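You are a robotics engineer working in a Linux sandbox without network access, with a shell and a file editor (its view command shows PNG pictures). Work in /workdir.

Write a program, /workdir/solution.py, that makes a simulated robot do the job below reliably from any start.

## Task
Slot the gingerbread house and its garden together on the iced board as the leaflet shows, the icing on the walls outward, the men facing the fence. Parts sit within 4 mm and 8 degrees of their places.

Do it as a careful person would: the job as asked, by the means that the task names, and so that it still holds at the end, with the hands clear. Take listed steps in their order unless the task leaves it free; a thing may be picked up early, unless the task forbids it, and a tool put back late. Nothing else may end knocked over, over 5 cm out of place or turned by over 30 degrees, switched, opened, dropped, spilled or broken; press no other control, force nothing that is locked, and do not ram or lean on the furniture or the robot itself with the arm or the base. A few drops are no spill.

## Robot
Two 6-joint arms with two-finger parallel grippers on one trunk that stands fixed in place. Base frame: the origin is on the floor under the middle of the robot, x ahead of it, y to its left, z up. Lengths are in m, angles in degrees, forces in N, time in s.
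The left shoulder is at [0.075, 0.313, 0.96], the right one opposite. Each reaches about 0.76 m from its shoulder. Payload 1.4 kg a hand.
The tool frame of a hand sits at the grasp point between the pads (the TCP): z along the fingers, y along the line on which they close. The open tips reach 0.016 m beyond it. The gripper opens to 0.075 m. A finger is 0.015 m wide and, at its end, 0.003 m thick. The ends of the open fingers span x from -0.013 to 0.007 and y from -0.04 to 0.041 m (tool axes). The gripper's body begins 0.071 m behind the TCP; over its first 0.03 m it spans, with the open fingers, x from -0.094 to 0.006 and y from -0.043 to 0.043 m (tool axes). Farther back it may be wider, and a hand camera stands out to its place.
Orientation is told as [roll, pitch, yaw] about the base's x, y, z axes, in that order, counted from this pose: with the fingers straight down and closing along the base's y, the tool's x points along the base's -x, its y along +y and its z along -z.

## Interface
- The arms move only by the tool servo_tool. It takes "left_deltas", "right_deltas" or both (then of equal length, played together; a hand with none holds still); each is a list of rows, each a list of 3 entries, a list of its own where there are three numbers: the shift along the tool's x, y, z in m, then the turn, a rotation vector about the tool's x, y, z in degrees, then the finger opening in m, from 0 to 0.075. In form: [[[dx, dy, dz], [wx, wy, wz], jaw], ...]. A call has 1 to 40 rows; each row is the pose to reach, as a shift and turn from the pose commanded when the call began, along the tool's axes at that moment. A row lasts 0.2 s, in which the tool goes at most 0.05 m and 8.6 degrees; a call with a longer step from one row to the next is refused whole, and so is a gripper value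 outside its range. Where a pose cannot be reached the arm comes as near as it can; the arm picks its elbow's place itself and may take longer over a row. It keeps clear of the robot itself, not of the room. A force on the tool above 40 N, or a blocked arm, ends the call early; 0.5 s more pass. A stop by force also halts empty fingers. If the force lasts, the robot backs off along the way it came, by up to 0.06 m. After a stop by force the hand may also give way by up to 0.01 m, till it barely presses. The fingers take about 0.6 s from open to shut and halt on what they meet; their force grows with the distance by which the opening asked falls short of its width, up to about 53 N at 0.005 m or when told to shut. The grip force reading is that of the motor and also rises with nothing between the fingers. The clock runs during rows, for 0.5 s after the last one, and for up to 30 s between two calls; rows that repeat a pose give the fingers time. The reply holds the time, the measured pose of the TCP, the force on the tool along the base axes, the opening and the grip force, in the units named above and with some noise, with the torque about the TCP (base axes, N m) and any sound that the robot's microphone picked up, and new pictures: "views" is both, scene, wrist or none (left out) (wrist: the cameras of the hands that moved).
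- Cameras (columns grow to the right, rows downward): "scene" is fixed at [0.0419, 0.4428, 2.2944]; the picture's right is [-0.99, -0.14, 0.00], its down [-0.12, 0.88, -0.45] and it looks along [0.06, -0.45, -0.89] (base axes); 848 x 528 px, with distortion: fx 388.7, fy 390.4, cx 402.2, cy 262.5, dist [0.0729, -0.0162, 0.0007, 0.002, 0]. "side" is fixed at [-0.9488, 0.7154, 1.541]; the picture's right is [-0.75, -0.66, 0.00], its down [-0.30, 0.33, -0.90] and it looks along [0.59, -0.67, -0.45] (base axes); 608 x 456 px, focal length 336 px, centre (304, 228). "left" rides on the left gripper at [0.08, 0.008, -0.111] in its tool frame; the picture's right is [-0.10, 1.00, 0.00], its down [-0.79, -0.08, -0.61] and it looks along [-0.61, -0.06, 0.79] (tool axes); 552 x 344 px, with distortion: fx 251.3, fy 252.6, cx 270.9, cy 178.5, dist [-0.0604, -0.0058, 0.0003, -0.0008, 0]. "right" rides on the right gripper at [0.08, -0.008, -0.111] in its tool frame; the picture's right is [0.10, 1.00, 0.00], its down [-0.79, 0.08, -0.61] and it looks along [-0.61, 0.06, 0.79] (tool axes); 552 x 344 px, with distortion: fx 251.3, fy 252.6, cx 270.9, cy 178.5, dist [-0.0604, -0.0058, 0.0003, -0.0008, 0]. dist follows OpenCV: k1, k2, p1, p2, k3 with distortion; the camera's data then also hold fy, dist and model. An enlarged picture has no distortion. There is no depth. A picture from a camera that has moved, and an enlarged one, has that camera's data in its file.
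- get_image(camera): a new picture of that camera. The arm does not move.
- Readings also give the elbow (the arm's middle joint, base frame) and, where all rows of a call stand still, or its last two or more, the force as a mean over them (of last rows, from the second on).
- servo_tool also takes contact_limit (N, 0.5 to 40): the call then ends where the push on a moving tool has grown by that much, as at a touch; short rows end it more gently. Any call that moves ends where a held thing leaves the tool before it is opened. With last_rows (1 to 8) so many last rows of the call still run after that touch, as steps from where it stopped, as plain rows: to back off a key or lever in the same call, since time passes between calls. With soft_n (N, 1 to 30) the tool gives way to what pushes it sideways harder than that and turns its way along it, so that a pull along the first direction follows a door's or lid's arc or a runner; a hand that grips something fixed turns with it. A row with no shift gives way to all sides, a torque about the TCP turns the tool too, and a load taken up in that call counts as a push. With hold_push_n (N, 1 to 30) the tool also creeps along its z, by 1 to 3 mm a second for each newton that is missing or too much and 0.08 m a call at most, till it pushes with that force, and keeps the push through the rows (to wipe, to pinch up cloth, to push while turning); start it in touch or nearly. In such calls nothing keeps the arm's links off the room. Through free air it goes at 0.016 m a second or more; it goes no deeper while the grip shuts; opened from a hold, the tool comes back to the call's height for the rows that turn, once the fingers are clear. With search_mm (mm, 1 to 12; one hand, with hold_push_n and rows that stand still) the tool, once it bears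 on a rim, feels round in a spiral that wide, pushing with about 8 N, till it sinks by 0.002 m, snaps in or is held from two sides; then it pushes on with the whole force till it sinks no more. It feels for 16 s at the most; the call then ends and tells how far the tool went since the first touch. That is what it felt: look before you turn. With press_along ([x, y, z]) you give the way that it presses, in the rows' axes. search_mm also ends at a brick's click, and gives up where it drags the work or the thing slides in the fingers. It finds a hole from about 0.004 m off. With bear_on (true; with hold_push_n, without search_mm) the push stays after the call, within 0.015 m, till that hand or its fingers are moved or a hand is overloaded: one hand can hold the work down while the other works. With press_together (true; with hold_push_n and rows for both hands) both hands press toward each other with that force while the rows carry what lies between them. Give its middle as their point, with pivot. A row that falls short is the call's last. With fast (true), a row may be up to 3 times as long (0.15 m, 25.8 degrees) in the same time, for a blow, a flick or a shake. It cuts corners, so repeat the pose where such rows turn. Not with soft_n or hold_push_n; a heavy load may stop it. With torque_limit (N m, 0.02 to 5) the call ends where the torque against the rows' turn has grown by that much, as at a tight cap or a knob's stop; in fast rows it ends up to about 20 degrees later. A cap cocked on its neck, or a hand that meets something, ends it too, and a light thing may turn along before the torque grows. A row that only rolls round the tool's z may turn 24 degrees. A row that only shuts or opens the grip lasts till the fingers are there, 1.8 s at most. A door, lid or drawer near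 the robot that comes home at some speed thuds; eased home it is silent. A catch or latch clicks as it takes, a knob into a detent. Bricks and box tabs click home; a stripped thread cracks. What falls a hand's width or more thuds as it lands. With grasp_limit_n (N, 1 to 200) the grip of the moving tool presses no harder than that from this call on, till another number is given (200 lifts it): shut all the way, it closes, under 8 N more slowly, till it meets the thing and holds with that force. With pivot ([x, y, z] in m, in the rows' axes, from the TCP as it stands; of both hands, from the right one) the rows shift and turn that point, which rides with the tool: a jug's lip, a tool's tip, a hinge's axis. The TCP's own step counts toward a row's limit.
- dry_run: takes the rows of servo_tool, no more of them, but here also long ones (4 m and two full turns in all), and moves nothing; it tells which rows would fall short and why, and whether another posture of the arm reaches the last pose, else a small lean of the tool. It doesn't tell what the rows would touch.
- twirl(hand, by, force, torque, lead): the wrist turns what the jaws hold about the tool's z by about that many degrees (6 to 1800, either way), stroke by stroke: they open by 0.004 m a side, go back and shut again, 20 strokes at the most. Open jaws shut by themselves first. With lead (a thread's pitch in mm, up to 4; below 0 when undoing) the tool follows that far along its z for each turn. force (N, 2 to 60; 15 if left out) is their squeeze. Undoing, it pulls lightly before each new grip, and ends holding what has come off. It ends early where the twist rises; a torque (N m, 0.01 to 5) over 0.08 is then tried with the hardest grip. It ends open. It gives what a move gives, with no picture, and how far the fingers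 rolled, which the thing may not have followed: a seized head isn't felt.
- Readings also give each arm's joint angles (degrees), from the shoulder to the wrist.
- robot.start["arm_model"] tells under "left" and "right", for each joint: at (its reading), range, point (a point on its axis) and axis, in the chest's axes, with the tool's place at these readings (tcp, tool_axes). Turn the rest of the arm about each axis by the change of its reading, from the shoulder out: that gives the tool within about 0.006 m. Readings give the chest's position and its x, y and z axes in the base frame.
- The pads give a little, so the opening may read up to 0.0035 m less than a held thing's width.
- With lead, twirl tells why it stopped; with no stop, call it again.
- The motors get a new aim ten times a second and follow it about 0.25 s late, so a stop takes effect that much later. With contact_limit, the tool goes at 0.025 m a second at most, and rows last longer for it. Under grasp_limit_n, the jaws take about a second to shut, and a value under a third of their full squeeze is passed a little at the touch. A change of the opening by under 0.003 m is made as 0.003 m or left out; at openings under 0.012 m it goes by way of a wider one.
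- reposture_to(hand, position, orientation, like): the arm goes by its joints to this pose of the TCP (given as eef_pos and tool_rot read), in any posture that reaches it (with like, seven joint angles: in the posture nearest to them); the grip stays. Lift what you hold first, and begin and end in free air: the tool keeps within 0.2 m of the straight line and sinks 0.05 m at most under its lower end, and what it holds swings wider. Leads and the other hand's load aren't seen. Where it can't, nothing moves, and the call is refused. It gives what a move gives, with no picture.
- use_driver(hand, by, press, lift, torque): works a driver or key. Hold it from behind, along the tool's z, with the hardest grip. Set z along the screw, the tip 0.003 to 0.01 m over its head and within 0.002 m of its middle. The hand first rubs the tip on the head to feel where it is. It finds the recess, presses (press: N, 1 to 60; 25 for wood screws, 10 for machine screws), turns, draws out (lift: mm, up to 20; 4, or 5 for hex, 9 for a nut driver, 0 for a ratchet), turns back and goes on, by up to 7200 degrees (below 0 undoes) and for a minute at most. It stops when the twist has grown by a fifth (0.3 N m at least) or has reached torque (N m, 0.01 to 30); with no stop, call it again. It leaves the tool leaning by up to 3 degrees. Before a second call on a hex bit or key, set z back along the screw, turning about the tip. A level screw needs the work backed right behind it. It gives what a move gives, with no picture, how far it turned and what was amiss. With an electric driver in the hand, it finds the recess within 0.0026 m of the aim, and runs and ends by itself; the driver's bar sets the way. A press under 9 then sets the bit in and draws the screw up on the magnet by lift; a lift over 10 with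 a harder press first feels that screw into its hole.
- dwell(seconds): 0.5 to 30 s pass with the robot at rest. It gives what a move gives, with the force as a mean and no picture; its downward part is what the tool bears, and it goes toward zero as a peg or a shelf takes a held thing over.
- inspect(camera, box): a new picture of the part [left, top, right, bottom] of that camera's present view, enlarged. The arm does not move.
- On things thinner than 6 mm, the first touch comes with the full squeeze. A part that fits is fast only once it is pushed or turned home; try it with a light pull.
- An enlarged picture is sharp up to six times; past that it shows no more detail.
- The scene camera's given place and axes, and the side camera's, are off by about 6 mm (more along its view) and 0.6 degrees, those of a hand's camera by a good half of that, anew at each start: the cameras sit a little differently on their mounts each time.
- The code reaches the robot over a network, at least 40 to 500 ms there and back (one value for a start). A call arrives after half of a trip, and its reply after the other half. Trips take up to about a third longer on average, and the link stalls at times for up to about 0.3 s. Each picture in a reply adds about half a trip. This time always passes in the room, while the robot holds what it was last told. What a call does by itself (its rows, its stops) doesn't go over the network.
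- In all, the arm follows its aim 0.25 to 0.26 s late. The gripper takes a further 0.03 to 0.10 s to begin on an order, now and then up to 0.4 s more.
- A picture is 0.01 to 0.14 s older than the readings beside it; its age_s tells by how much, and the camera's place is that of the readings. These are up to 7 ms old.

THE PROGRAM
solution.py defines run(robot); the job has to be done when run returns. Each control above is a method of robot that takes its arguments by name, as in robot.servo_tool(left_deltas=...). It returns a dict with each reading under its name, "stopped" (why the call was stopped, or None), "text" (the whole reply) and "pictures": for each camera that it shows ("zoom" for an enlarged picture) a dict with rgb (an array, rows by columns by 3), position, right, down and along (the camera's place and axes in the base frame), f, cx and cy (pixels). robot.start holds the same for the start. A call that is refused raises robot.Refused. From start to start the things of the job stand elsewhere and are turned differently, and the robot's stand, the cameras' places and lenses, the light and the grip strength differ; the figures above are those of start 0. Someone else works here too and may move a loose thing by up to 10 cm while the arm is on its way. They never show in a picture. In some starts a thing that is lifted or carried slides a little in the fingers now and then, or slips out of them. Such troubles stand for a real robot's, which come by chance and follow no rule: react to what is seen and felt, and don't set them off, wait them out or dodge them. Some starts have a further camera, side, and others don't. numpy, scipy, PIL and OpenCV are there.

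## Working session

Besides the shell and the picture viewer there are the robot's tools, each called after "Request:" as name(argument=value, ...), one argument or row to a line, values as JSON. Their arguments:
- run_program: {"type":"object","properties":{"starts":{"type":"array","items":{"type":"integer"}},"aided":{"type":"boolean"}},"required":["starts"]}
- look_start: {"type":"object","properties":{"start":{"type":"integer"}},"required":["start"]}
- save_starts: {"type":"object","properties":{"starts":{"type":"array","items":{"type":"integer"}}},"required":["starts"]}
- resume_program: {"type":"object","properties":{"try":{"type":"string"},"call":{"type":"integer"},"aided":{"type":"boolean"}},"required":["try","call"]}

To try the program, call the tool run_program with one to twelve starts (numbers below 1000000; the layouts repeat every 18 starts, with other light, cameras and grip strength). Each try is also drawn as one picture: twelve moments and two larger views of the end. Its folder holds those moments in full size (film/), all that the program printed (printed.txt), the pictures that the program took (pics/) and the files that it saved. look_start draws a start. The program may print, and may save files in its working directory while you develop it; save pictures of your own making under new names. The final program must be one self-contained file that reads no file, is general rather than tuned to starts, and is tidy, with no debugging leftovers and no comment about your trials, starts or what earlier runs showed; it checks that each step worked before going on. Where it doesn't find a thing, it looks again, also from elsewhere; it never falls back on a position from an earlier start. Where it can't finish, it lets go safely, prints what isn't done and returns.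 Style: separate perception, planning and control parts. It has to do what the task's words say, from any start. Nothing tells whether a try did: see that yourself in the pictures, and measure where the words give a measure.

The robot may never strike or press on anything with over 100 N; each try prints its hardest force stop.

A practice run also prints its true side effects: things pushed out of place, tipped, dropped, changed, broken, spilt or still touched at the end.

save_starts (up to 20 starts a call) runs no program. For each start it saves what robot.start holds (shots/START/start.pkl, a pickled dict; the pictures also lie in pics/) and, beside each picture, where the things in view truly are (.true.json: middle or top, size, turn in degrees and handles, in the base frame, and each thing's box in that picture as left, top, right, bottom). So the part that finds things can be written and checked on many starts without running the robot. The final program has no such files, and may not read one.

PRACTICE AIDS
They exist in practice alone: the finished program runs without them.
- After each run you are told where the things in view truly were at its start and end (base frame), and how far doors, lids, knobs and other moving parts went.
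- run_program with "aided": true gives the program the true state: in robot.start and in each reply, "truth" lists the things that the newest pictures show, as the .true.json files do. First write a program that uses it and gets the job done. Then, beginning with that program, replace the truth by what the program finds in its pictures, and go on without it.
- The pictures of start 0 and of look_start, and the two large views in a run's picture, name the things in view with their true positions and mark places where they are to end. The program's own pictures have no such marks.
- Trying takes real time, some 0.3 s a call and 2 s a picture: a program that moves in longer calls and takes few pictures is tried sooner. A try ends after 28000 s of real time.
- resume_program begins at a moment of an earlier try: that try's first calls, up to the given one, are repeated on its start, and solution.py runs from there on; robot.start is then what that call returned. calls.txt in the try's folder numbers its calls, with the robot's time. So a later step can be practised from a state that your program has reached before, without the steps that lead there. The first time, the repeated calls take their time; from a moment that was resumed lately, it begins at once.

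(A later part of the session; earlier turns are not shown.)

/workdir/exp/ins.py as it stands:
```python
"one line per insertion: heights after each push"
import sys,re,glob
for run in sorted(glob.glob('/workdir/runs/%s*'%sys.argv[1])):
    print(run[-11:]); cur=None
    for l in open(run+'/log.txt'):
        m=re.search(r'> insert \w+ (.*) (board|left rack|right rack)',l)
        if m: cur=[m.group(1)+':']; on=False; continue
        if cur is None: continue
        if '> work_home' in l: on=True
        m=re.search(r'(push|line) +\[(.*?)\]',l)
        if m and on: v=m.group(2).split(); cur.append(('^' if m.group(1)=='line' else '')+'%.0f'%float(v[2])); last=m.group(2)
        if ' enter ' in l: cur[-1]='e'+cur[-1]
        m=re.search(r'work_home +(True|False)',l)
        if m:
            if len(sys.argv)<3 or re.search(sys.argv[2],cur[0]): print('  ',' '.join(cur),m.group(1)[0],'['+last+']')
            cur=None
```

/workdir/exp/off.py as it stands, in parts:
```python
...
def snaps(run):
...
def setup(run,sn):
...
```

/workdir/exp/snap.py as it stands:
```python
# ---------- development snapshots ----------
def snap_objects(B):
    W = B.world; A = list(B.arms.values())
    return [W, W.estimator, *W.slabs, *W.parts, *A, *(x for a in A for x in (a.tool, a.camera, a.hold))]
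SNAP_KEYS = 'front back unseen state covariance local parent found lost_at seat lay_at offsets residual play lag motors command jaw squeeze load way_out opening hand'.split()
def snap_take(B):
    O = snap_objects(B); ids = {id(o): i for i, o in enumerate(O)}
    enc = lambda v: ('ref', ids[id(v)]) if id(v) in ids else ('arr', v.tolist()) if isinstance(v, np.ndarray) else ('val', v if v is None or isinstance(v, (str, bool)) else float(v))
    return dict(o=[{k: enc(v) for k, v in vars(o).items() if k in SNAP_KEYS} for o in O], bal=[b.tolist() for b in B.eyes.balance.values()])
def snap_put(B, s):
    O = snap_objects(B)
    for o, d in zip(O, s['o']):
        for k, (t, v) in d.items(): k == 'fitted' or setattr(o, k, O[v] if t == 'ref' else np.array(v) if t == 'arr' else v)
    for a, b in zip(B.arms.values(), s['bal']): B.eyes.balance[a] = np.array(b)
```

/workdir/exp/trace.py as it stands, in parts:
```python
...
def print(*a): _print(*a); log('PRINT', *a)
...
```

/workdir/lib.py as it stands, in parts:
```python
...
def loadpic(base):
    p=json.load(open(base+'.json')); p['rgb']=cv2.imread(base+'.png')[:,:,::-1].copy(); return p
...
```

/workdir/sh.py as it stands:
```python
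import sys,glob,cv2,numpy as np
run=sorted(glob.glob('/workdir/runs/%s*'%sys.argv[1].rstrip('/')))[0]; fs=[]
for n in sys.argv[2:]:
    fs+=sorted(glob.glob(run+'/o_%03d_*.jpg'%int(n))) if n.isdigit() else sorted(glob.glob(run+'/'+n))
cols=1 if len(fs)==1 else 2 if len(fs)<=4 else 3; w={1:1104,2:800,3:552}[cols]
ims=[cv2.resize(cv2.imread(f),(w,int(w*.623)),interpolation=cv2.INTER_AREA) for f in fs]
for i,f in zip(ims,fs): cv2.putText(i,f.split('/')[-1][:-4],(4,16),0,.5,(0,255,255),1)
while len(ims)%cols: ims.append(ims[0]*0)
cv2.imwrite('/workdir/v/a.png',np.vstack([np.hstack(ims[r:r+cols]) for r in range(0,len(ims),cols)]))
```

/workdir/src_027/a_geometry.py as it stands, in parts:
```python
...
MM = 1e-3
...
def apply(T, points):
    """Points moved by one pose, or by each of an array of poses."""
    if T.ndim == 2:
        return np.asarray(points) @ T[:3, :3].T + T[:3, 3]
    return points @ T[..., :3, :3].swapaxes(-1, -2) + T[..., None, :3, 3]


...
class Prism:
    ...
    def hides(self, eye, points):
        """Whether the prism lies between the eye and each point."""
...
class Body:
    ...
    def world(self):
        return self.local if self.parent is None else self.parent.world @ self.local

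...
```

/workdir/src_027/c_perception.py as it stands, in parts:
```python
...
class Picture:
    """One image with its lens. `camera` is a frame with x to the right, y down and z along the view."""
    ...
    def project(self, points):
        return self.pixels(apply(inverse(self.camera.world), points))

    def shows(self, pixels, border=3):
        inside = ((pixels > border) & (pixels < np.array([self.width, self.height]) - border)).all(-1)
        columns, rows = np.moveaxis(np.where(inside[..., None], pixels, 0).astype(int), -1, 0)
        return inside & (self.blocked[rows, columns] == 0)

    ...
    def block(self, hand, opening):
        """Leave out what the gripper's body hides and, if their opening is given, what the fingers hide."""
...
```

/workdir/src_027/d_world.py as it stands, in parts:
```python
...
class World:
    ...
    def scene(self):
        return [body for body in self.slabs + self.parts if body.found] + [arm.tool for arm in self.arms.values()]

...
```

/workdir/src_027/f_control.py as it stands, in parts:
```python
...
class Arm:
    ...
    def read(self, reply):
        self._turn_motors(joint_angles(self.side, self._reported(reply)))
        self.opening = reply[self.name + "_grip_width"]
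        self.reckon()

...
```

View /workdir/v/a.png

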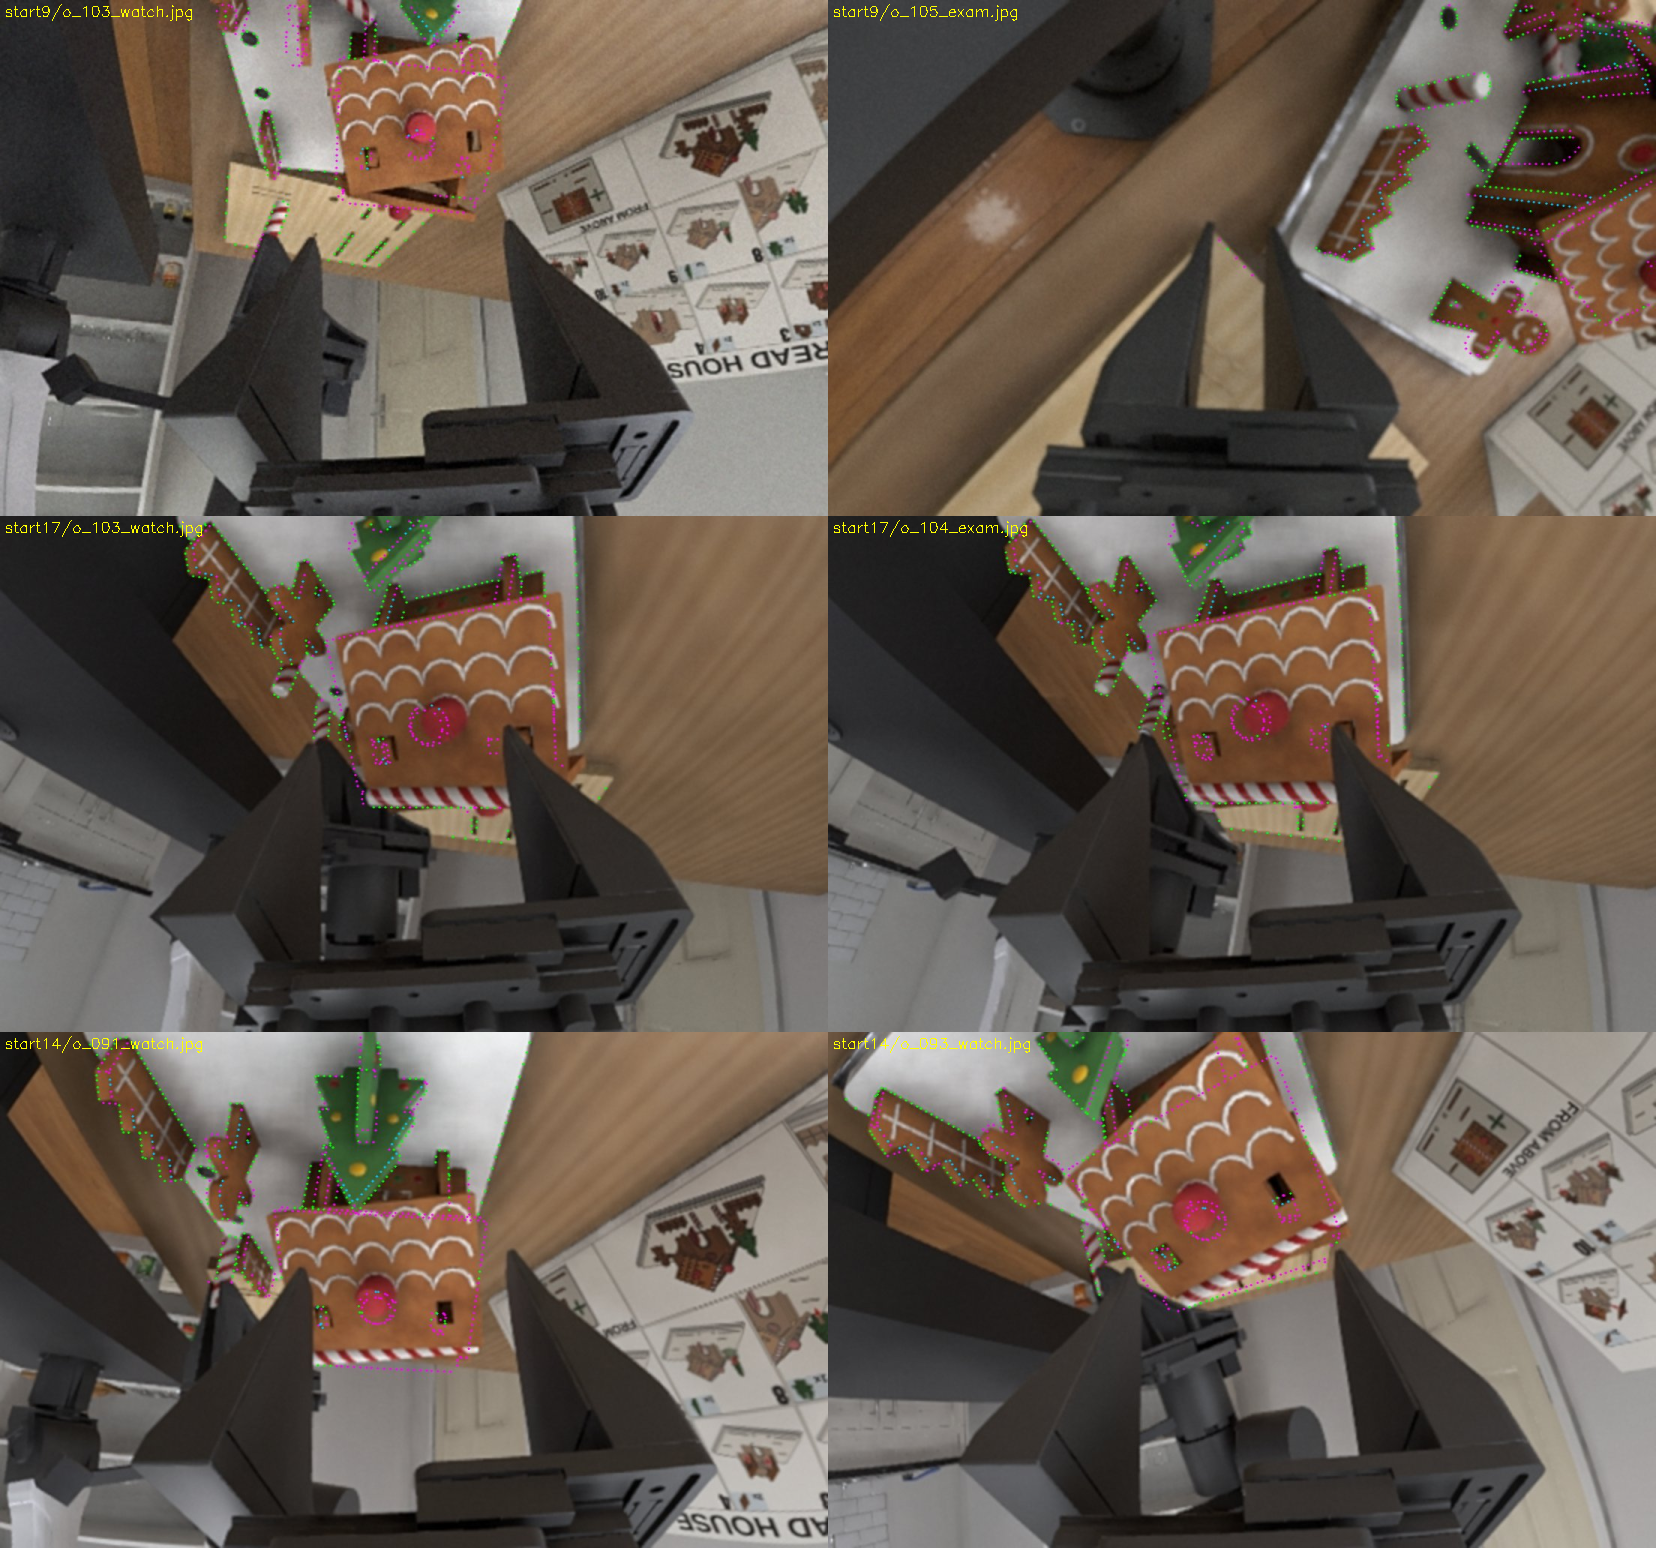

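```bash
cd /workdir && cat src/c_perception.py | sed -n '1,135p'
```

```text
# ======================================================================================
# Perception
# ======================================================================================

def rising(value, low, high):
    return np.clip((value - low) / (high - low), 0, 1)


def colour_share(rgb, colour):
    """How much (0 to 1) white-balanced pixels look like a colour of the kit."""
    red, green, blue = (np.log(rgb[..., k] + 6) for k in range(3))
    warm, yellow = red - green, green - blue
    if colour == GINGER:
        return rising(warm, 0.3, 0.46) * rising(yellow, 0.15, 0.35)
    if colour == RED:
        return rising(warm, 0.5, 0.8) * rising(-yellow, -0.35, -0.15)
    if colour == STRIPE:
        return rising(warm - 2 * np.maximum(yellow, 0), 0.13, 0.33)
    if colour == GREEN:
        return rising(-warm, 0.05, 0.3) * rising(yellow, 0.0, 0.2)
    if colour == WOOD:
        return rising(-warm, -0.3, -0.2) * rising(yellow, 0.1, 0.2)
    if colour == BLACK:
        return rising(-green, -np.log(110), -np.log(70)) * rising(-np.abs(red - blue), -0.5, -0.25)
    if colour == CANDY:
        return rising(-yellow, -0.24, -0.12) * rising(red, np.log(60), np.log(90)) * rising(warm, -0.2, -0.1)
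    return rising(-np.abs(red - blue), -0.32, -0.18) * rising(green, np.log(80), np.log(120))


class Picture:
    """One image with its lens. `camera` is a frame with x to the right, y down and z along the view."""

    def __init__(self, data, camera, balance=(1.0, 1.0, 1.0)):
        self.camera = camera
        self.rgb = np.asarray(data["rgb"], np.float32) * np.asarray(balance, np.float32)
        self.height, self.width = self.rgb.shape[:2]
        self.focal = np.array([data["f"], data.get("fy", data["f"])])
        self.centre = np.array([data["cx"], data["cy"]])
        self.dist = np.array(data.get("dist", np.zeros(5)))
        self.blocked = np.zeros((self.height, self.width), np.uint8)
        self._shares = {}

    @staticmethod
    def reported_pose(data):
        T = np.eye(4)
        T[:3, :3] = Rotation.from_matrix(np.array([data["right"], data["down"], data["along"]]).T).as_matrix()
        T[:3, 3] = data["position"]
        return T

    def pixels(self, local):
        """Pixels of points given in the camera's frame; far outside the picture if they are not in front."""
        flat = local[..., :2] / np.maximum(local[..., 2:], 1e-3)
        x, y = flat[..., 0], flat[..., 1]
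        k1, k2, p1, p2, k3 = self.dist
        r = np.minimum(x * x + y * y, 2.5)
        gain = 1 + r * (k1 + r * (k2 + r * k3))
        bent = np.stack([x * gain + 2 * p1 * x * y + p2 * (r + 2 * x * x),
                         y * gain + 2 * p2 * x * y + p1 * (r + 2 * y * y)], -1)
        return np.where((r < 2.5)[..., None], self.centre + self.focal * bent, -1e4)

    def project(self, points):
        return self.pixels(apply(inverse(self.camera.world), points))

    def shows(self, pixels, border=3):
        inside = ((pixels > border) & (pixels < np.array([self.width, self.height]) - border)).all(-1)
        columns, rows = np.moveaxis(np.where(inside[..., None], pixels, 0).astype(int), -1, 0)
        return inside & (self.blocked[rows, columns] == 0)

    def hides(self, points, scene):
        return hidden(self.camera.world[:3, 3], points, [body for body in scene if not self.camera.hangs_on(body)])

    def block(self, hand, opening):
        """Leave out what the gripper's body hides and, if their opening is given, what the fingers hide."""
        self.blocked[:] = 0
        front = FINGER_FRONT * MM
        outlines = [[(front, y * MM, z * MM) for y, z in ((-66, -59), (66, -59), (66, -100), (-66, -100))]]
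        for side, shape in FINGERS.items() if opening is not None else ():
            face, pad = (prism.starts for prism in shape.prisms)
            outlines += [[(front, y + side * opening / 2, z) for y, z in face],
                         [(x, side * opening / 2, z) for x, z in pad]]
        for outline in outlines:
            ring = np.array(outline)
            dense = np.linspace(ring, np.roll(ring, -1, 0), 6, axis=1).reshape(-1, 3)
            pixels = self.project(apply(hand.world, dense))
            cv2.fillPoly(self.blocked, [pixels[pixels[:, 0] > -1e4].astype(np.int32)], 1)
        width = 2 * int(self.focal[0] / 110) + 1
        self.blocked = cv2.dilate(self.blocked, np.ones((width, width), np.uint8))

    def sample(self, image, pixels):
        """Values of an image of this picture's size at a two-dimensional array of pixels."""
        return cv2.remap(image, (pixels - 0.5).astype(np.float32), None, cv2.INTER_LINEAR,
                         borderMode=cv2.BORDER_REPLICATE)

    def share(self, colour, blur=0.0):
        """A map of where a colour is; candy is where red and white are close together."""
        if (colour, blur) not in self._shares:
            if blur:
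                image = cv2.GaussianBlur(self.share(colour), (0, 0), blur)
            elif colour == CANDY:
                red, white = (self.share(each, self.focal[0] / 90) for each in (STRIPE, WHITE))
                image = np.minimum(5 * red, 2.5 * white).clip(max=1)
            else:
                image = colour_share(self.rgb, colour).astype(np.float32)
            self._shares[colour, blur] = image
        return self._shares[colour, blur]


class Contour:
    """The points of a body's edges that a picture should show, and the picture's edges found beside them.

    Distances in the picture count in `grain`s: a pixel, or half a millimetre on the body where that is more.
    """

    def __init__(self, picture, body, scene, spacing=4.0):
        self.picture, self.body = picture, body
        shape = body.shape
        to_camera = inverse(picture.camera.world) @ body.world
        eye = inverse(to_camera)[:3, 3]
        self.grain = max(1.0, 0.5 * MM * picture.focal[0] / max(np.linalg.norm(eye - shape.box.mean(0)), 0.05))
        view = unit(eye - shape.points)
        facing = np.c_[dot(view, shape.first), dot(view, shape.second)]
        slab = np.isin(shape.colours, (WHITE, WOOD))
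        outline = (facing[:, 0] > 0) != (facing[:, 1] > 0)
        crease = (facing > 0.12).all(1) & (dot(shape.first, shape.second) < 0.8) & (shape.colours != CANDY)
        wanted = np.where(slab, (shape.first[:, 2] > 0.9) & (outline | shape.in_hole), outline | crease)

        local = apply(to_camera, shape.points)
        pixels = picture.pixels(local)
        tangent = (picture.pixels(local + shape.along @ to_camera[:3, :3].T * 1e-4) - pixels) / 1e-4
        scale = np.linalg.norm(tangent, axis=1) / self.grain
        off_corner = np.where(shape.pitch < 2 * shape.to_corner, 1.5, 0.5)
        wanted &= picture.shows(pixels) & (shape.to_corner * scale > off_corner)
        walked = np.cumsum(shape.pitch * scale * wanted / np.where(slab & ~shape.in_hole, 2, 1)) // spacing
```

```bash
cd /workdir && cat src/c_perception.py | sed -n '135,360p'
```

```text
        walked = np.cumsum(shape.pitch * scale * wanted / np.where(slab & ~shape.in_hole, 2, 1)) // spacing
        index = np.flatnonzero(wanted & (np.diff(walked, prepend=-1) > 0))

        outward = unit(shape.first[index] + shape.second[index])
        lifted = apply(body.world, shape.points[index] + outward * 0.3 * MM)
        index = index[~picture.hides(lifted, scene)]

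        self.points, self.colours = shape.points[index], shape.colours[index]
        self.slab, self.crease = slab[index], (crease & ~slab)[index]
        self.normals = unit(tangent[index][:, ::-1] * [1, -1])
        outward = np.where(self.slab[:, None], shape.second[index], shape.first[index] + shape.second[index])
        beside = picture.pixels(local[index] + outward @ to_camera[:3, :3].T * 1e-4) - pixels[index]
        self.normals *= np.where(dot(beside, self.normals) < 0, -1, 1)[:, None]
        self.found = pixels[index]
        self.strength = np.zeros(len(index))
        self.plain = np.zeros(len(index), bool)

    def pixels(self):
        return self.picture.project(apply(self.body.world, self.points))

    def misfit(self):
        """Grains by which each found edge lies outside its point."""
        return dot(self.found - self.pixels(), self.normals) / self.grain

    def match(self, reach):
        """Look along each point's normal, up to `reach` grains, for the edge that looks like it."""
        if not len(self.points):
            return
        picture, pixels, reach = self.picture, self.pixels(), round(reach * self.grain)
        offsets = np.arange(-reach - 3, reach + 3.1, 0.5)
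        line = pixels[:, None] + self.normals[:, None] * offsets[:, None]
        side = self.normals[:, None, ::-1] * [1, -1]
        profile = sum(picture.sample(picture.rgb, line + side * k) for k in (-1, 0, 1)) / 3
        change = (profile[:, 4:-8] + profile[:, 5:-7] - profile[:, 7:-5] - profile[:, 8:-4]) / 2
        inner, outer = profile[:, 2:-10], profile[:, 10:-2]
        offsets = offsets[6:-6]
        size = np.where(self.slab[:, None], np.maximum(change.mean(2), 0), np.linalg.norm(change, axis=2) / 1.7)
        likeness = np.zeros_like(size)
        for colour in np.unique(self.colours):
            rows = self.colours == colour
            inside, outside = colour_share(inner[rows], colour), colour_share(outer[rows], colour)
            likeness[rows] = np.where(self.slab[rows, None], 0.4 + 0.6 * inside,
                                      np.where(self.crease[rows, None], 0.6 * inside * outside,
                                               inside * (1 - 0.6 * outside)))
            self.plain[rows] = np.minimum(inside, outside).min(1) > 0.5
        level = np.maximum(inner, outer).mean(2) + 25
        score = likeness * np.tanh(size / level / 0.2) * np.exp(-0.5 * (offsets / reach) ** 2)
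        peak = np.zeros(size.shape, bool)
        peak[:, 1:-1] = (size[:, 1:-1] > size[:, :-2]) & (size[:, 1:-1] >= size[:, 2:]) & (size[:, 1:-1] > 3)
        score = np.where(peak & picture.shows(line[:, 6:-6], 1), score, 0)
        rows, best = np.arange(len(score)), np.clip(score.argmax(1), 1, len(offsets) - 2)
        before, at, after = (size[rows, best + k] for k in (-1, 0, 1))
        fine = np.clip(0.5 * (before - after) / np.minimum(before - 2 * at + after, -1e-6), -0.5, 0.5)
        self.found = pixels + self.normals * (offsets[best] + 0.5 * fine)[:, None]
        self.strength = rising(score[rows, best], 0.04, 0.4)

    def tally(self):
        """How many points of the outline lie on an edge of the right look, and how many should. A miss counts
        for less where the body's own colour lies on both sides; loose candy without stripes does not count."""
        hits = ((self.strength > 0.1) & (np.abs(self.misfit()) < 1.3))[~self.crease]
        wanted = np.where(self.plain[~self.crease] & ~hits, 0.4, 1).sum()
        if hits.any() and self.colours[0] == CANDY and self.body.seat is None:
            inside = self.pixels() - 2 * self.grain * self.normals
            hits = hits * rising(self.picture.sample(self.picture.share(STRIPE), inside[None]).mean(), 0.04, 0.15)
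        return np.array([hits.sum(), wanted])


def hidden(eye, points, scene):
    """Whether some body of the scene lies between the eye and each point."""
    covered = np.zeros(len(points), bool)
    for body in scene if len(points) else ():
        back = inverse(body.world)
        local_eye, local = apply(back, eye), apply(back, points)
        for prism in body.shape.prisms:
            covered |= prism.hides(local_eye, local)
    return covered


def set_poses(poses):
    for node, local in poses.items():
        node.local = local


class Fit:
    """The poses of frames, each within its spread, at which the edges of bodies lie on the edges in pictures.

    `free` maps each frame that may move to its six standard deviations, in its own axes. The frames are expected
    where they are, and the fit begins there, unless `expected` and `start` give other poses. They stay unmoved.
    """

    def __init__(self, pictures, bodies, free, scene, start=(), expected=(), reaches=(8, 5, 3, 2)):
        self.free, before = list(free), {node: node.local for node in free}
        self.expected = before | dict(expected)
        self.stiffness = np.concatenate([np.maximum(free[node], 1e-7) ** -2.0 for node in self.free])
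        set_poses(dict(start))
        for number, reach in enumerate(reaches):
            if number % 2 == 0:
                self.contours = [Contour(picture, body, scene) for picture in pictures for body in bodies]
            for contour in self.contours:
                contour.match(reach)
            for _ in range(3):
                self._step(reach / 4)
        self.tallies = {body: sum(each.tally() for each in self.contours if each.body is body) for body in bodies}
        self.poses, self.score = {node: node.local for node in free}, self.quality()
        set_poses(before)

    def adopt(self, *nodes):
        set_poses({node: self.poses[node] for node in nodes or self.free})

    def quality(self, *bodies):
        """The share of the outline of these bodies, or of all, that lies on edges; less if little of it shows."""
        hits, points = sum(self.tallies[body] for body in bodies or self.tallies)
        return hits / (points + 5)

    def _step(self, tolerance):
        strain = np.concatenate([gap(self.expected[node], node.local) for node in self.free])
        matrix, vector = np.diag(self.stiffness), -self.stiffness * strain
        for contour in self.contours:
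            if len(contour.points):
                misfit, slopes = contour.misfit(), self._slopes(contour)
                weights = contour.strength / (1 + (misfit / tolerance) ** 2) ** 2 / (2 * tolerance) ** 2
                matrix += slopes.T @ (slopes * weights[:, None])
                vector += slopes.T @ (weights * misfit)
        self.covariance = np.linalg.inv(matrix)
        for node, step in zip(self.free, (self.covariance @ vector).reshape(-1, 6)):
            node.local = node.local @ from_step(step)

    def _slopes(self, contour):
        """Grains that each point moves along its normal for a unit step of each free frame."""
        camera = contour.picture.camera
        points = apply(contour.body.world, contour.points)
        local = apply(inverse(camera.world), points)
        pull = contour.normals * contour.picture.focal / local[:, 2:] / contour.grain
        pull = np.c_[pull, -dot(pull, local[:, :2]) / local[:, 2]] @ camera.world[:3, :3].T
        slopes = np.zeros((len(points), 6 * len(self.free)))
        for k, node in enumerate(self.free):
            sign = int(contour.body.hangs_on(node)) - int(camera.hangs_on(node))
            if sign:
                T = node.world
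                slopes[:, 6 * k:6 * k + 6] = sign * np.c_[pull @ T[:3, :3],
                                                          np.cross(points - T[:3, 3], pull) @ T[:3, :3]]
        return slopes


def best_of(fits):
    return max(fits, key=lambda fit: fit.score, default=None)


def steps_to_poses(steps):
    T = np.zeros((len(steps), 4, 4))
    T[:, :3, :3], T[:, :3, 3], T[:, 3, 3] = Rotation.from_rotvec(steps[:, 3:]).as_matrix(), steps[:, :3], 1
    return T


class Search:
    """Rough places of a frame that carries bodies, found by trying many poses on blurred colour maps."""

    def __init__(self, picture, root, bodies, scene, count=160):
        self.picture, self.root = picture, root
        eye = picture.camera.world[:3, 3]
        rows = []
        for body in bodies:
            shape, T = body.shape, body.world
            view = unit(apply(inverse(T), eye) - shape.points)
            slab = np.isin(shape.colours, (WHITE, WOOD))
            outline = (dot(view, shape.first) > 0) != (dot(view, shape.second) > 0)
            index = np.flatnonzero(np.where(slab, shape.first[:, 2] > 0.9, outline))[::3]
            across = unit(np.cross(shape.along[index], view[index]))
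            across *= np.sign(dot(across, shape.first[index] + shape.second[index]))[:, None]
            outward = np.where(slab[index, None], shape.second[index], across) @ T[:3, :3].T
            points = apply(T, shape.points[index])
            free = ~picture.hides(points + outward * 0.5 * MM, scene)
            rows.append(np.c_[points, outward, shape.colours[index]][free])
        rows = np.vstack(rows)
        rows = rows[np.linspace(0, len(rows) - 1, min(count, len(rows))).astype(int)]
        back = inverse(root.world)
        self.points, self.outward = apply(back, rows[:, :3]), rows[:, 3:6] @ back[:3, :3].T
        self.colours = rows[:, 6].astype(int)
        self.metres_per_pixel = np.linalg.norm(rows[:, :3] - eye, axis=1).mean() / picture.focal[0] if len(rows) else 1

    def score(self, to_camera, size):
        """For each pose of the root in the camera's frame, the mean step in colour across the outline."""
        picture, total = self.picture, 0
        blur = round(size / self.metres_per_pixel * 1.4) / 2
        to_camera = to_camera.astype(np.float32)
        for colour in np.unique(self.colours):
            rows = self.colours == colour
            pair = np.vstack([self.points[rows] + k * size * self.outward[rows] for k in (-1, 1)]).astype(np.float32)
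            pixels = picture.pixels(pair @ to_camera[:, :3, :3].transpose(0, 2, 1) + to_camera[:, None, :3, 3])
            inside, outside = np.split(picture.sample(picture.share(colour, blur), pixels), 2, axis=1)
            total = total + ((inside - outside) * np.logical_and(*np.split(picture.shows(pixels), 2, axis=1))).sum(1)
        return total / max(len(self.points), 1)

    def scan(self, reach, turns, size, keep):
        """The best few distinct poses of the root within `reach` of where it is, turned about z by `turns`."""
        offsets = np.arange(-reach, reach + 1e-6, size)
        x, y = (grid.ravel() for grid in np.meshgrid(offsets, offsets))
        steps = [np.c_[x, y, np.zeros((len(x), 3)), np.full(len(x), turn)] for turn in turns]
        seen = inverse(self.picture.camera.world) @ self.root.world
        scores = np.concatenate([self.score(seen @ steps_to_poses(step), size) for step in steps])
        steps, best = np.vstack(steps), []
        while len(best) < keep and scores.max() > 0:
            best.append(steps[scores.argmax()])
            off = steps - best[-1]
            scores[(np.hypot(off[:, 0], off[:, 1]) < 3.1 * size) & (np.abs(wrap(off[:, 5])) < 25 * DEG)] = 0
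        return [self.root.local @ T for T in steps_to_poses(np.reshape(best, (-1, 6)))]

    def refine(self, free, sizes):
        """Poses of the frames in `free`, each within its spread, with the best score nearby. Sizes are in mm."""
        nodes, scale = list(free), np.concatenate(list(free.values()))
        camera, random = self.picture.camera, np.random.default_rng(0)
        mean, cloud = np.zeros(len(scale)), np.eye(len(scale))
        for size in np.repeat(sizes, 3) * MM:
            trials = np.vstack([mean, mean + random.standard_normal((300, len(cloud))) @ cloud])
            root, eye = self.root.world, camera.world
            for node, steps in zip(nodes, np.split(trials * scale, len(nodes), axis=1)):
                change = node.world @ steps_to_poses(steps) @ inverse(node.world)
                root = change @ root if self.root.hangs_on(node) else root
                eye = change @ eye if camera.hangs_on(node) else eye
            scores = self.score(np.linalg.inv(eye) @ root, size) - 0.002 * dot(trials, trials)
            elite = trials[np.argsort(-scores)[:25]]
            cloud = (elite - (0.6 * elite.mean(0) + 0.4 * mean)) * 1.1 / np.sqrt(len(elite))
            mean = elite.mean(0)
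        return {node: node.local @ from_step(step) for node, step in zip(nodes, np.split(mean * scale, len(nodes)))}
```

```bash
cd /workdir && cat > /tmp/h.py <<'E'
exec(open('/workdir/exp/off.py').read())
ims=[]
for r in ('14','3','6','17'):
    run='/workdir/runs/027_start'+r; S=[s for s in snaps(run) if s['tag']=='pic']
    best=[]
    for sn in S[len(S)//5:]:
        B,arm=setup(run,sn); d=loadpic(sn['file']); pic=Picture(d,arm.camera); pic.block(arm.tool,arm.opening)
        for x in (-28,28):
            P=apply(B.world.board.world,np.array([[x,-90,0],[x+6,-90,0]])*MM); px=pic.project(P)
            post=B.world.parts[14+(x>0)]
            if pic.shows(px,25).all() and not post.fitted and not pic.hides(P,B.world.scene()).any():
                best.append((d['f']/np.linalg.norm(P[0]-arm.camera.world[:3,3]),px[0],d['rgb']))
    best.sort(key=lambda b:-b[0])
    for k,px,rgb in best[:4]:
        rr=k*0.018; print(r,'%.1f px/mm'%(k/1e3)); ims.append(cv2.resize(cv2.getRectSubPix(np.ascontiguousarray(rgb),(int(2*rr),int(2*rr)),(float(px[0]),float(px[1]))),(250,250),interpolation=cv2.INTER_CUBIC))
while len(ims)%4: ims.append(ims[0]*0)
cv2.imwrite('/workdir/v/a.png',np.vstack([np.hstack(ims[r:r+4]) for r in range(0,len(ims),4)])[:,:,::-1])
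E
python /tmp/h.py | tr '\n' ';'
```

```text
14 3.5 px/mm;14 2.9 px/mm;14 2.9 px/mm;14 2.8 px/mm;3 3.4 px/mm;3 3.1 px/mm;3 1.6 px/mm;3 1.5 px/mm;6 2.2 px/mm;6 2.1 px/mm;6 1.7 px/mm;6 1.4 px/mm;17 3.6 px/mm;17 3.0 px/mm;17 1.5 px/mm;17 1.3 px/mm;
```

View /workdir/v/a.png

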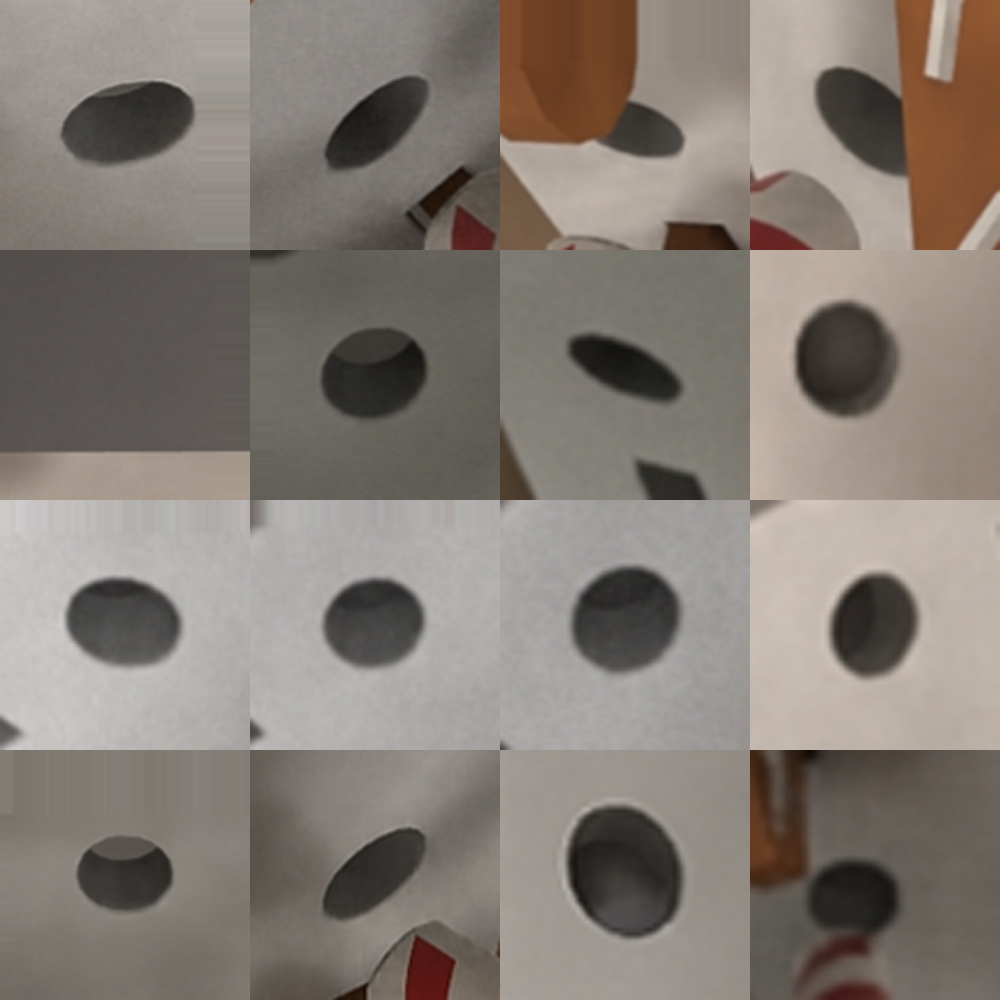

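```bash
cd /workdir && cat exp/seg.sh; python exp/ins.py 027 'door|man|tree|fence' | cut -c1-170
```

```text
#!/bin/bash
# seg.sh RUN_startK "part" [occurrence] : log of one carry
awk "/> carry $2 /{c++} c==${3:-1}{print} c==${3:-1}&&/carry $2 .* done|PRINT/{exit}" /workdir/runs/$1/log.txt | sed 's/  */ /g' | cut -c1-${W:-150}
027_start12
   door gable: ^15 ^14 ^14 e2 T [-1.0 -3.3 2.0 -0.3 0.5 -0.1]
   door: ^20 e4 -0 T [0.4 1.1 -0.3 0.3 0.2 -0.2]
   short tree: ^24 20 e5 0 T [0.1 0.6 0.4 0.2 0.1 -0.0]
   tall tree: ^59 52 46 35 25 24 24 ^32 25 24 24 ^27 15 5 2 2 T [-2.8 -1.8 1.8 -0.1 0.1 -0.0]
   left man: ^21 e4 1 T [-0.9 -1.1 0.6 -0.1 0.2 -0.1]
   right man: ^20 e4 1 T [0.7 -0.0 1.1 -0.2 0.0 -0.1]
   left fence: ^18 e4 0 T [-0.2 -0.9 0.1 0.1 0.1 -0.2]
   right fence: ^24 19 e5 0 T [-0.4 -2.0 0.4 -0.5 0.0 0.1]
027_start14
   door gable: ^14 ^15 ^15 e8 4 -1 T [0.6 -0.1 -0.9 -0.0 -0.1 0.0]
   door: ^19 e5 1 T [1.0 1.7 1.2 0.4 -0.1 -0.1]
   short tree: ^22 ^19 e5 1 T [0.7 1.0 0.7 0.3 -0.1 0.1]
   tall tree: ^62 55 50 40 31 21 11 2 T [-0.3 -0.2 1.7 -0.1 0.1 -0.0]
   left man: ^22 e4 1 T [-2.1 -0.9 1.0 -0.2 0.3 -0.1]
   right man: ^24 20 e4 1 T [-1.0 -0.0 1.2 0.1 0.1 0.3]
   left fence: ^18 e6 0 T [1.1 0.4 0.4 0.1 -0.4 -0.0]
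   right fence: ^20 e6 1 T [-0.1 0.0 0.7 0.2 0.0 0.0]
027_start17
   door gable: ^16 e5 -0 T [0.3 -1.1 -0.3 -0.2 -0.1 -0.1]
   door: ^18 e4 1 T [0.5 2.2 0.7 0.3 -0.2 0.0]
   short tree: ^21 ^18 e9 8 8 ^20 e10 ^21 e10 F [-5.2 -4.1 10.2 0.3 0.7 -0.1]
   short tree: ^23 ^21 ^21 e7 2 T [1.0 -0.3 1.8 0.5 0.1 -0.3]
   tall tree: ^62 53 44 36 25 15 5 -0 T [0.5 -0.2 -0.5 0.1 0.2 0.0]
   left man: ^18 e4 -0 T [0.4 -0.6 -0.5 0.3 0.2 -0.2]
   right man: ^24 22 e20 ^22 ^21 ^21 e20 ^22 ^22 ^22 e20 F [-7.3 3.8 20.3 1.1 1.8 -0.2]
   right man: ^21 e17 ^19 e17 ^18 e17 F [-3.1 4.3 16.6 1.1 0.8 -0.3]
   right man: ^19 e4 1 T [-0.2 1.2 1.2 0.1 0.3 -0.2]
   left fence: ^14 ^17 e3 -1 T [2.1 0.7 -0.7 0.9 -0.3 -0.0]
   right fence: ^18 e4 1 T [-0.0 -0.7 0.8 -0.3 -0.1 -0.0]
/027_start3
   door gable: ^16 ^16 ^19 e3 -0 T [-0.3 -1.9 -0.3 -0.3 0.0 -0.1]
   door: ^20 e4 -0 T [1.9 1.0 -0.1 0.2 -0.5 -0.1]
   short tree: ^26 22 e4 -1 T [-0.1 -0.6 -0.9 -0.2 0.1 -0.1]
   tall tree: ^61 51 42 32 22 14 5 -1 T [-0.5 -0.9 -0.6 -0.1 0.1 0.1]
   left man: ^19 e12 ^21 e4 0 T [0.4 -1.5 0.2 -0.4 0.4 -0.2]
   right man: ^23 ^19 e6 2 T [1.3 -0.2 1.9 0.0 -0.2 -0.2]
   left fence: ^16 e6 0 T [1.0 0.5 0.5 0.4 -0.2 0.2]
   right fence: ^24 21 ^19 e6 2 T [-0.1 -0.2 1.9 0.0 -0.2 0.1]
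/027_start6
   door gable: ^17 ^15 ^16 e10 10 10 ^14 ^17 e9 8 8 ^15 ^16 e7 6 6 F [-2.3 -1.1 6.0 -0.0 0.1 -0.2]
   door gable: ^17 e1 T [0.4 1.4 0.9 -0.4 0.1 -0.0]
   door: ^20 e2 T [2.2 -2.2 1.6 -0.4 -0.4 -0.3]
   short tree: ^23 ^20 e6 2 T [-0.4 -0.9 1.7 -0.1 0.1 0.0]
   tall tree: ^65 61 53 44 34 26 18 9 1 T [0.1 -0.6 1.0 0.0 -0.0 0.0]
   left man: ^23 ^20 e5 0 T [-0.1 -0.5 0.4 0.1 0.1 -0.2]
   right man: ^25 20 e5 1 T [-0.0 0.9 1.4 0.2 -0.1 0.1]
   left fence: ^17 e11 ^19 e11 ^17 e3 0 T [0.2 1.4 0.3 0.2 -0.8 0.0]
   right fence: ^22 19 e7 3 1 T [-0.0 -0.1 0.6 0.2 0.0 -0.1]
/027_start9
   door gable: ^17 e9 8 8 ^15 ^14 ^14 e8 7 7 ^16 ^16 e9 9 8 F [-2.9 -2.4 8.4 -0.2 0.0 -0.0]
   door gable: ^19 e11 ^17 ^18 e2 T [-0.9 -2.8 2.1 -0.9 0.7 0.0]
   door: ^19 e11 ^19 e11 ^19 ^18 ^22 e11 F [0.6 8.8 11.2 1.5 -0.1 -0.2]
   door: ^55 55 55 F [-1.6 -12.0 54.7 -9.8 -9.1 -0.2]
   door: ^49 51 51 F [-4.3 -13.0 50.9 -9.6 -9.4 -0.8]
   door: ^26 21 e5 0 T [0.2 -1.0 0.3 -0.2 -0.0 0.4]
   short tree: ^25 21 e6 0 T [-0.0 -1.1 0.5 -0.2 0.2 0.1]
   tall tree: ^60 48 41 31 21 12 2 0 T [0.9 0.8 0.1 0.1 -0.1 0.0]
   left man: ^22 e5 -0 T [-1.2 -0.4 -0.3 -0.2 0.2 0.1]
   right man: ^23 ^19 e4 1 T [-1.5 0.6 1.4 0.1 0.0 0.4]
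   left fence: ^18 e6 1 T [1.8 1.2 0.8 0.1 -0.4 -0.0]
   right fence: ^23 19 e6 2 1 T [-0.3 -0.3 0.9 -0.2 0.0 0.0]
```

```bash
cd /workdir && sed -n '/> carry door board/,/> carry left roof/p' runs/027_start9/log.txt | grep -vE 'line|push|set_jaw' | cut -c1-170 | head -70
```

```text
  353  > carry door board
  353   > grasp left door board
  353    choose_grip left door score 14.1 lean 0 open 31 
  362    track left left rack True 0.73,0.86 0.497 0.343 -88.3 res [2.6 0.3 -1.3 -0.4 -0.4 0.1] 
  362    refit_seated left door True 0.67 [0.0 -0.1 0.0 -0.2 0.0 -0.0]  
  371    pinch  6.2 
  371   > insert left door board
  381    choose_view right  
  384     track right board True 0.83 0.350 -0.020 -70.7 res [-0.9 0.2 -2.1 -0.1 -0.1 0.1] 
  384     track left board True 0.88 0.345 -0.021 -70.8 res [-0.5 0.4 2.4 0.2 0.4 -0.0] 
  384    align left right door board True 0.58 hold [5.4 0.0 1.0 -0.3 -0.0 0.3]  #32 #33 (0.7s)
  384    > work_home 
  391     enter  False corner [ 2.7  8.1 11.2] aim [0. 0.] 
  398     enter  False corner [ 5.6  9.  11.3] aim [2. 0.] 
  407     enter  False corner [ 0.6  8.8 11.3] aim [-2.  0.] 
  407    work_home  False 
  407  PRINT door: it does not go in
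  410  > carry door board
  410   > insert left door board
  426    choose_view right  
  430     track right board True 0.90 0.347 -0.020 -70.7 res [1.2 1.3 -2.1 0.1 0.2 -0.2] 
  430     track left board True 0.90 0.348 -0.020 -70.7 res [1.9 0.2 -0.1 0.0 -0.2 0.3] 
  430    align left right door board True 0.79 hold [0.2 0.0 -0.4 0.2 0.6 0.2]  #34 #35 (0.7s)
  430    > work_home 
  434    work_home  False 
  434  PRINT door: it does not go in
  437  > carry door board
  437   > insert left door board
  444    choose_view right  
  448     track right board True 0.92 0.348 -0.020 -70.6 res [0.4 1.9 -2.2 -0.0 -0.1 -0.1] 
  448     track left board True 0.92 0.349 -0.020 -70.7 res [2.0 0.5 -3.7 0.1 0.4 -0.4] 
  448    align left right door board True 0.81 hold [0.1 -0.0 -0.5 0.5 0.2 0.2]  #36 #37 
  448  PRINT door: the board has been moved
  450  > carry door board
  450   > insert left door board
  458    choose_view right  
  462     track right board True 0.89 0.349 -0.019 -70.6 res [-0.1 1.2 -1.1 0.3 -0.1 -0.1] 
  462     track left board True 0.89 0.349 -0.019 -70.6 res [1.8 -0.5 -0.5 0.3 -0.2 0.4] 
  462    align left right door board True 0.79 hold [-0.4 -0.0 -0.6 0.6 0.2 0.5]  #38 #39 (0.6s)
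  462    > work_home 
  466    work_home  False 
  466  PRINT door: it does not go in
  469  > carry door left rack
  469   > insert left door left rack
  477    choose_view right  
  481     track right board True 0.91 0.350 -0.019 -70.6 res [1.3 1.2 -2.2 0.0 0.1 -0.1] 
  481     track left board True 0.90 0.350 -0.019 -70.6 res [1.0 0.1 0.7 -0.4 -0.4 0.2] 
  481    align left right door board True 0.83 hold [-0.8 -0.1 -0.5 0.6 0.5 0.5]  #40 #41 
  490     track left left rack True 0.94 0.496 0.343 -88.1 res [1.8 0.2 -1.1 -0.4 -0.4 0.1] 
  490    align left door left rack True 0.76 hold [-0.8 -0.3 -0.5 0.5 0.5 0.5]  #42  
  490    > work_home 
  498     enter  True corner [-0.5 -3.1  4.6] aim [0. 0.] 
  499    work_home  True 
  499    set_straight  [-0.1 -0.8 -0.0 0.2 0.0 -0.4] 
  503  carry door left rack done (3.1s)
  503  > carry left roof board
```

```bash
cd /workdir && python sh.py 027_start9 o_032_align.jpg o_033_watch_z.jpg o_034_align.jpg o_035_watch_z.jpg; sed -n '/> carry door board/,/> carry left roof/p' runs/027_start9/log.txt | sed -n '/^  38[0-9]/,/^  437/p' | grep -E 'line|push' | sed 's/  */ /g' | tr '\n' ';' | cut -c1-1800
```

```text
 386 line [-1.3 -4.5 18.9 -8.2 9.6 -0.1] ; 391 push [2.7 8.2 11.1 1.3 -0.1 -0.3] ; 393 line [1.3 -1.1 18.7 -7.5 9.5 -0.2] ; 398 push [5.6 9.1 11.2 1.5 -0.3 -0.5] ; 400 line [-2.8 -0.7 19.3 -7.5 9.2 -0.1] ; 401 line [-3.1 -7.1 17.5 -8.6 9.4 0.0] ; 402 line [-5.0 -0.8 21.5 -7.7 9.8 -0.1] ; 407 push [0.6 8.8 11.2 1.5 -0.1 -0.2] ; 410 line [-0.4 -1.3 29.4 -7.6 9.4 -0.2] ; 432 line [-1.3 -13.0 55.0 -10.1 -9.1 -0.2] ; 433 push [-1.4 -12.4 55.1 -9.9 -9.1 -0.2] ; 434 push [-1.6 -12.0 54.7 -9.8 -9.1 -0.2] ; 437 line [0.7 -12.9 51.5 -10.2 -9.4 -0.2] ;
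```

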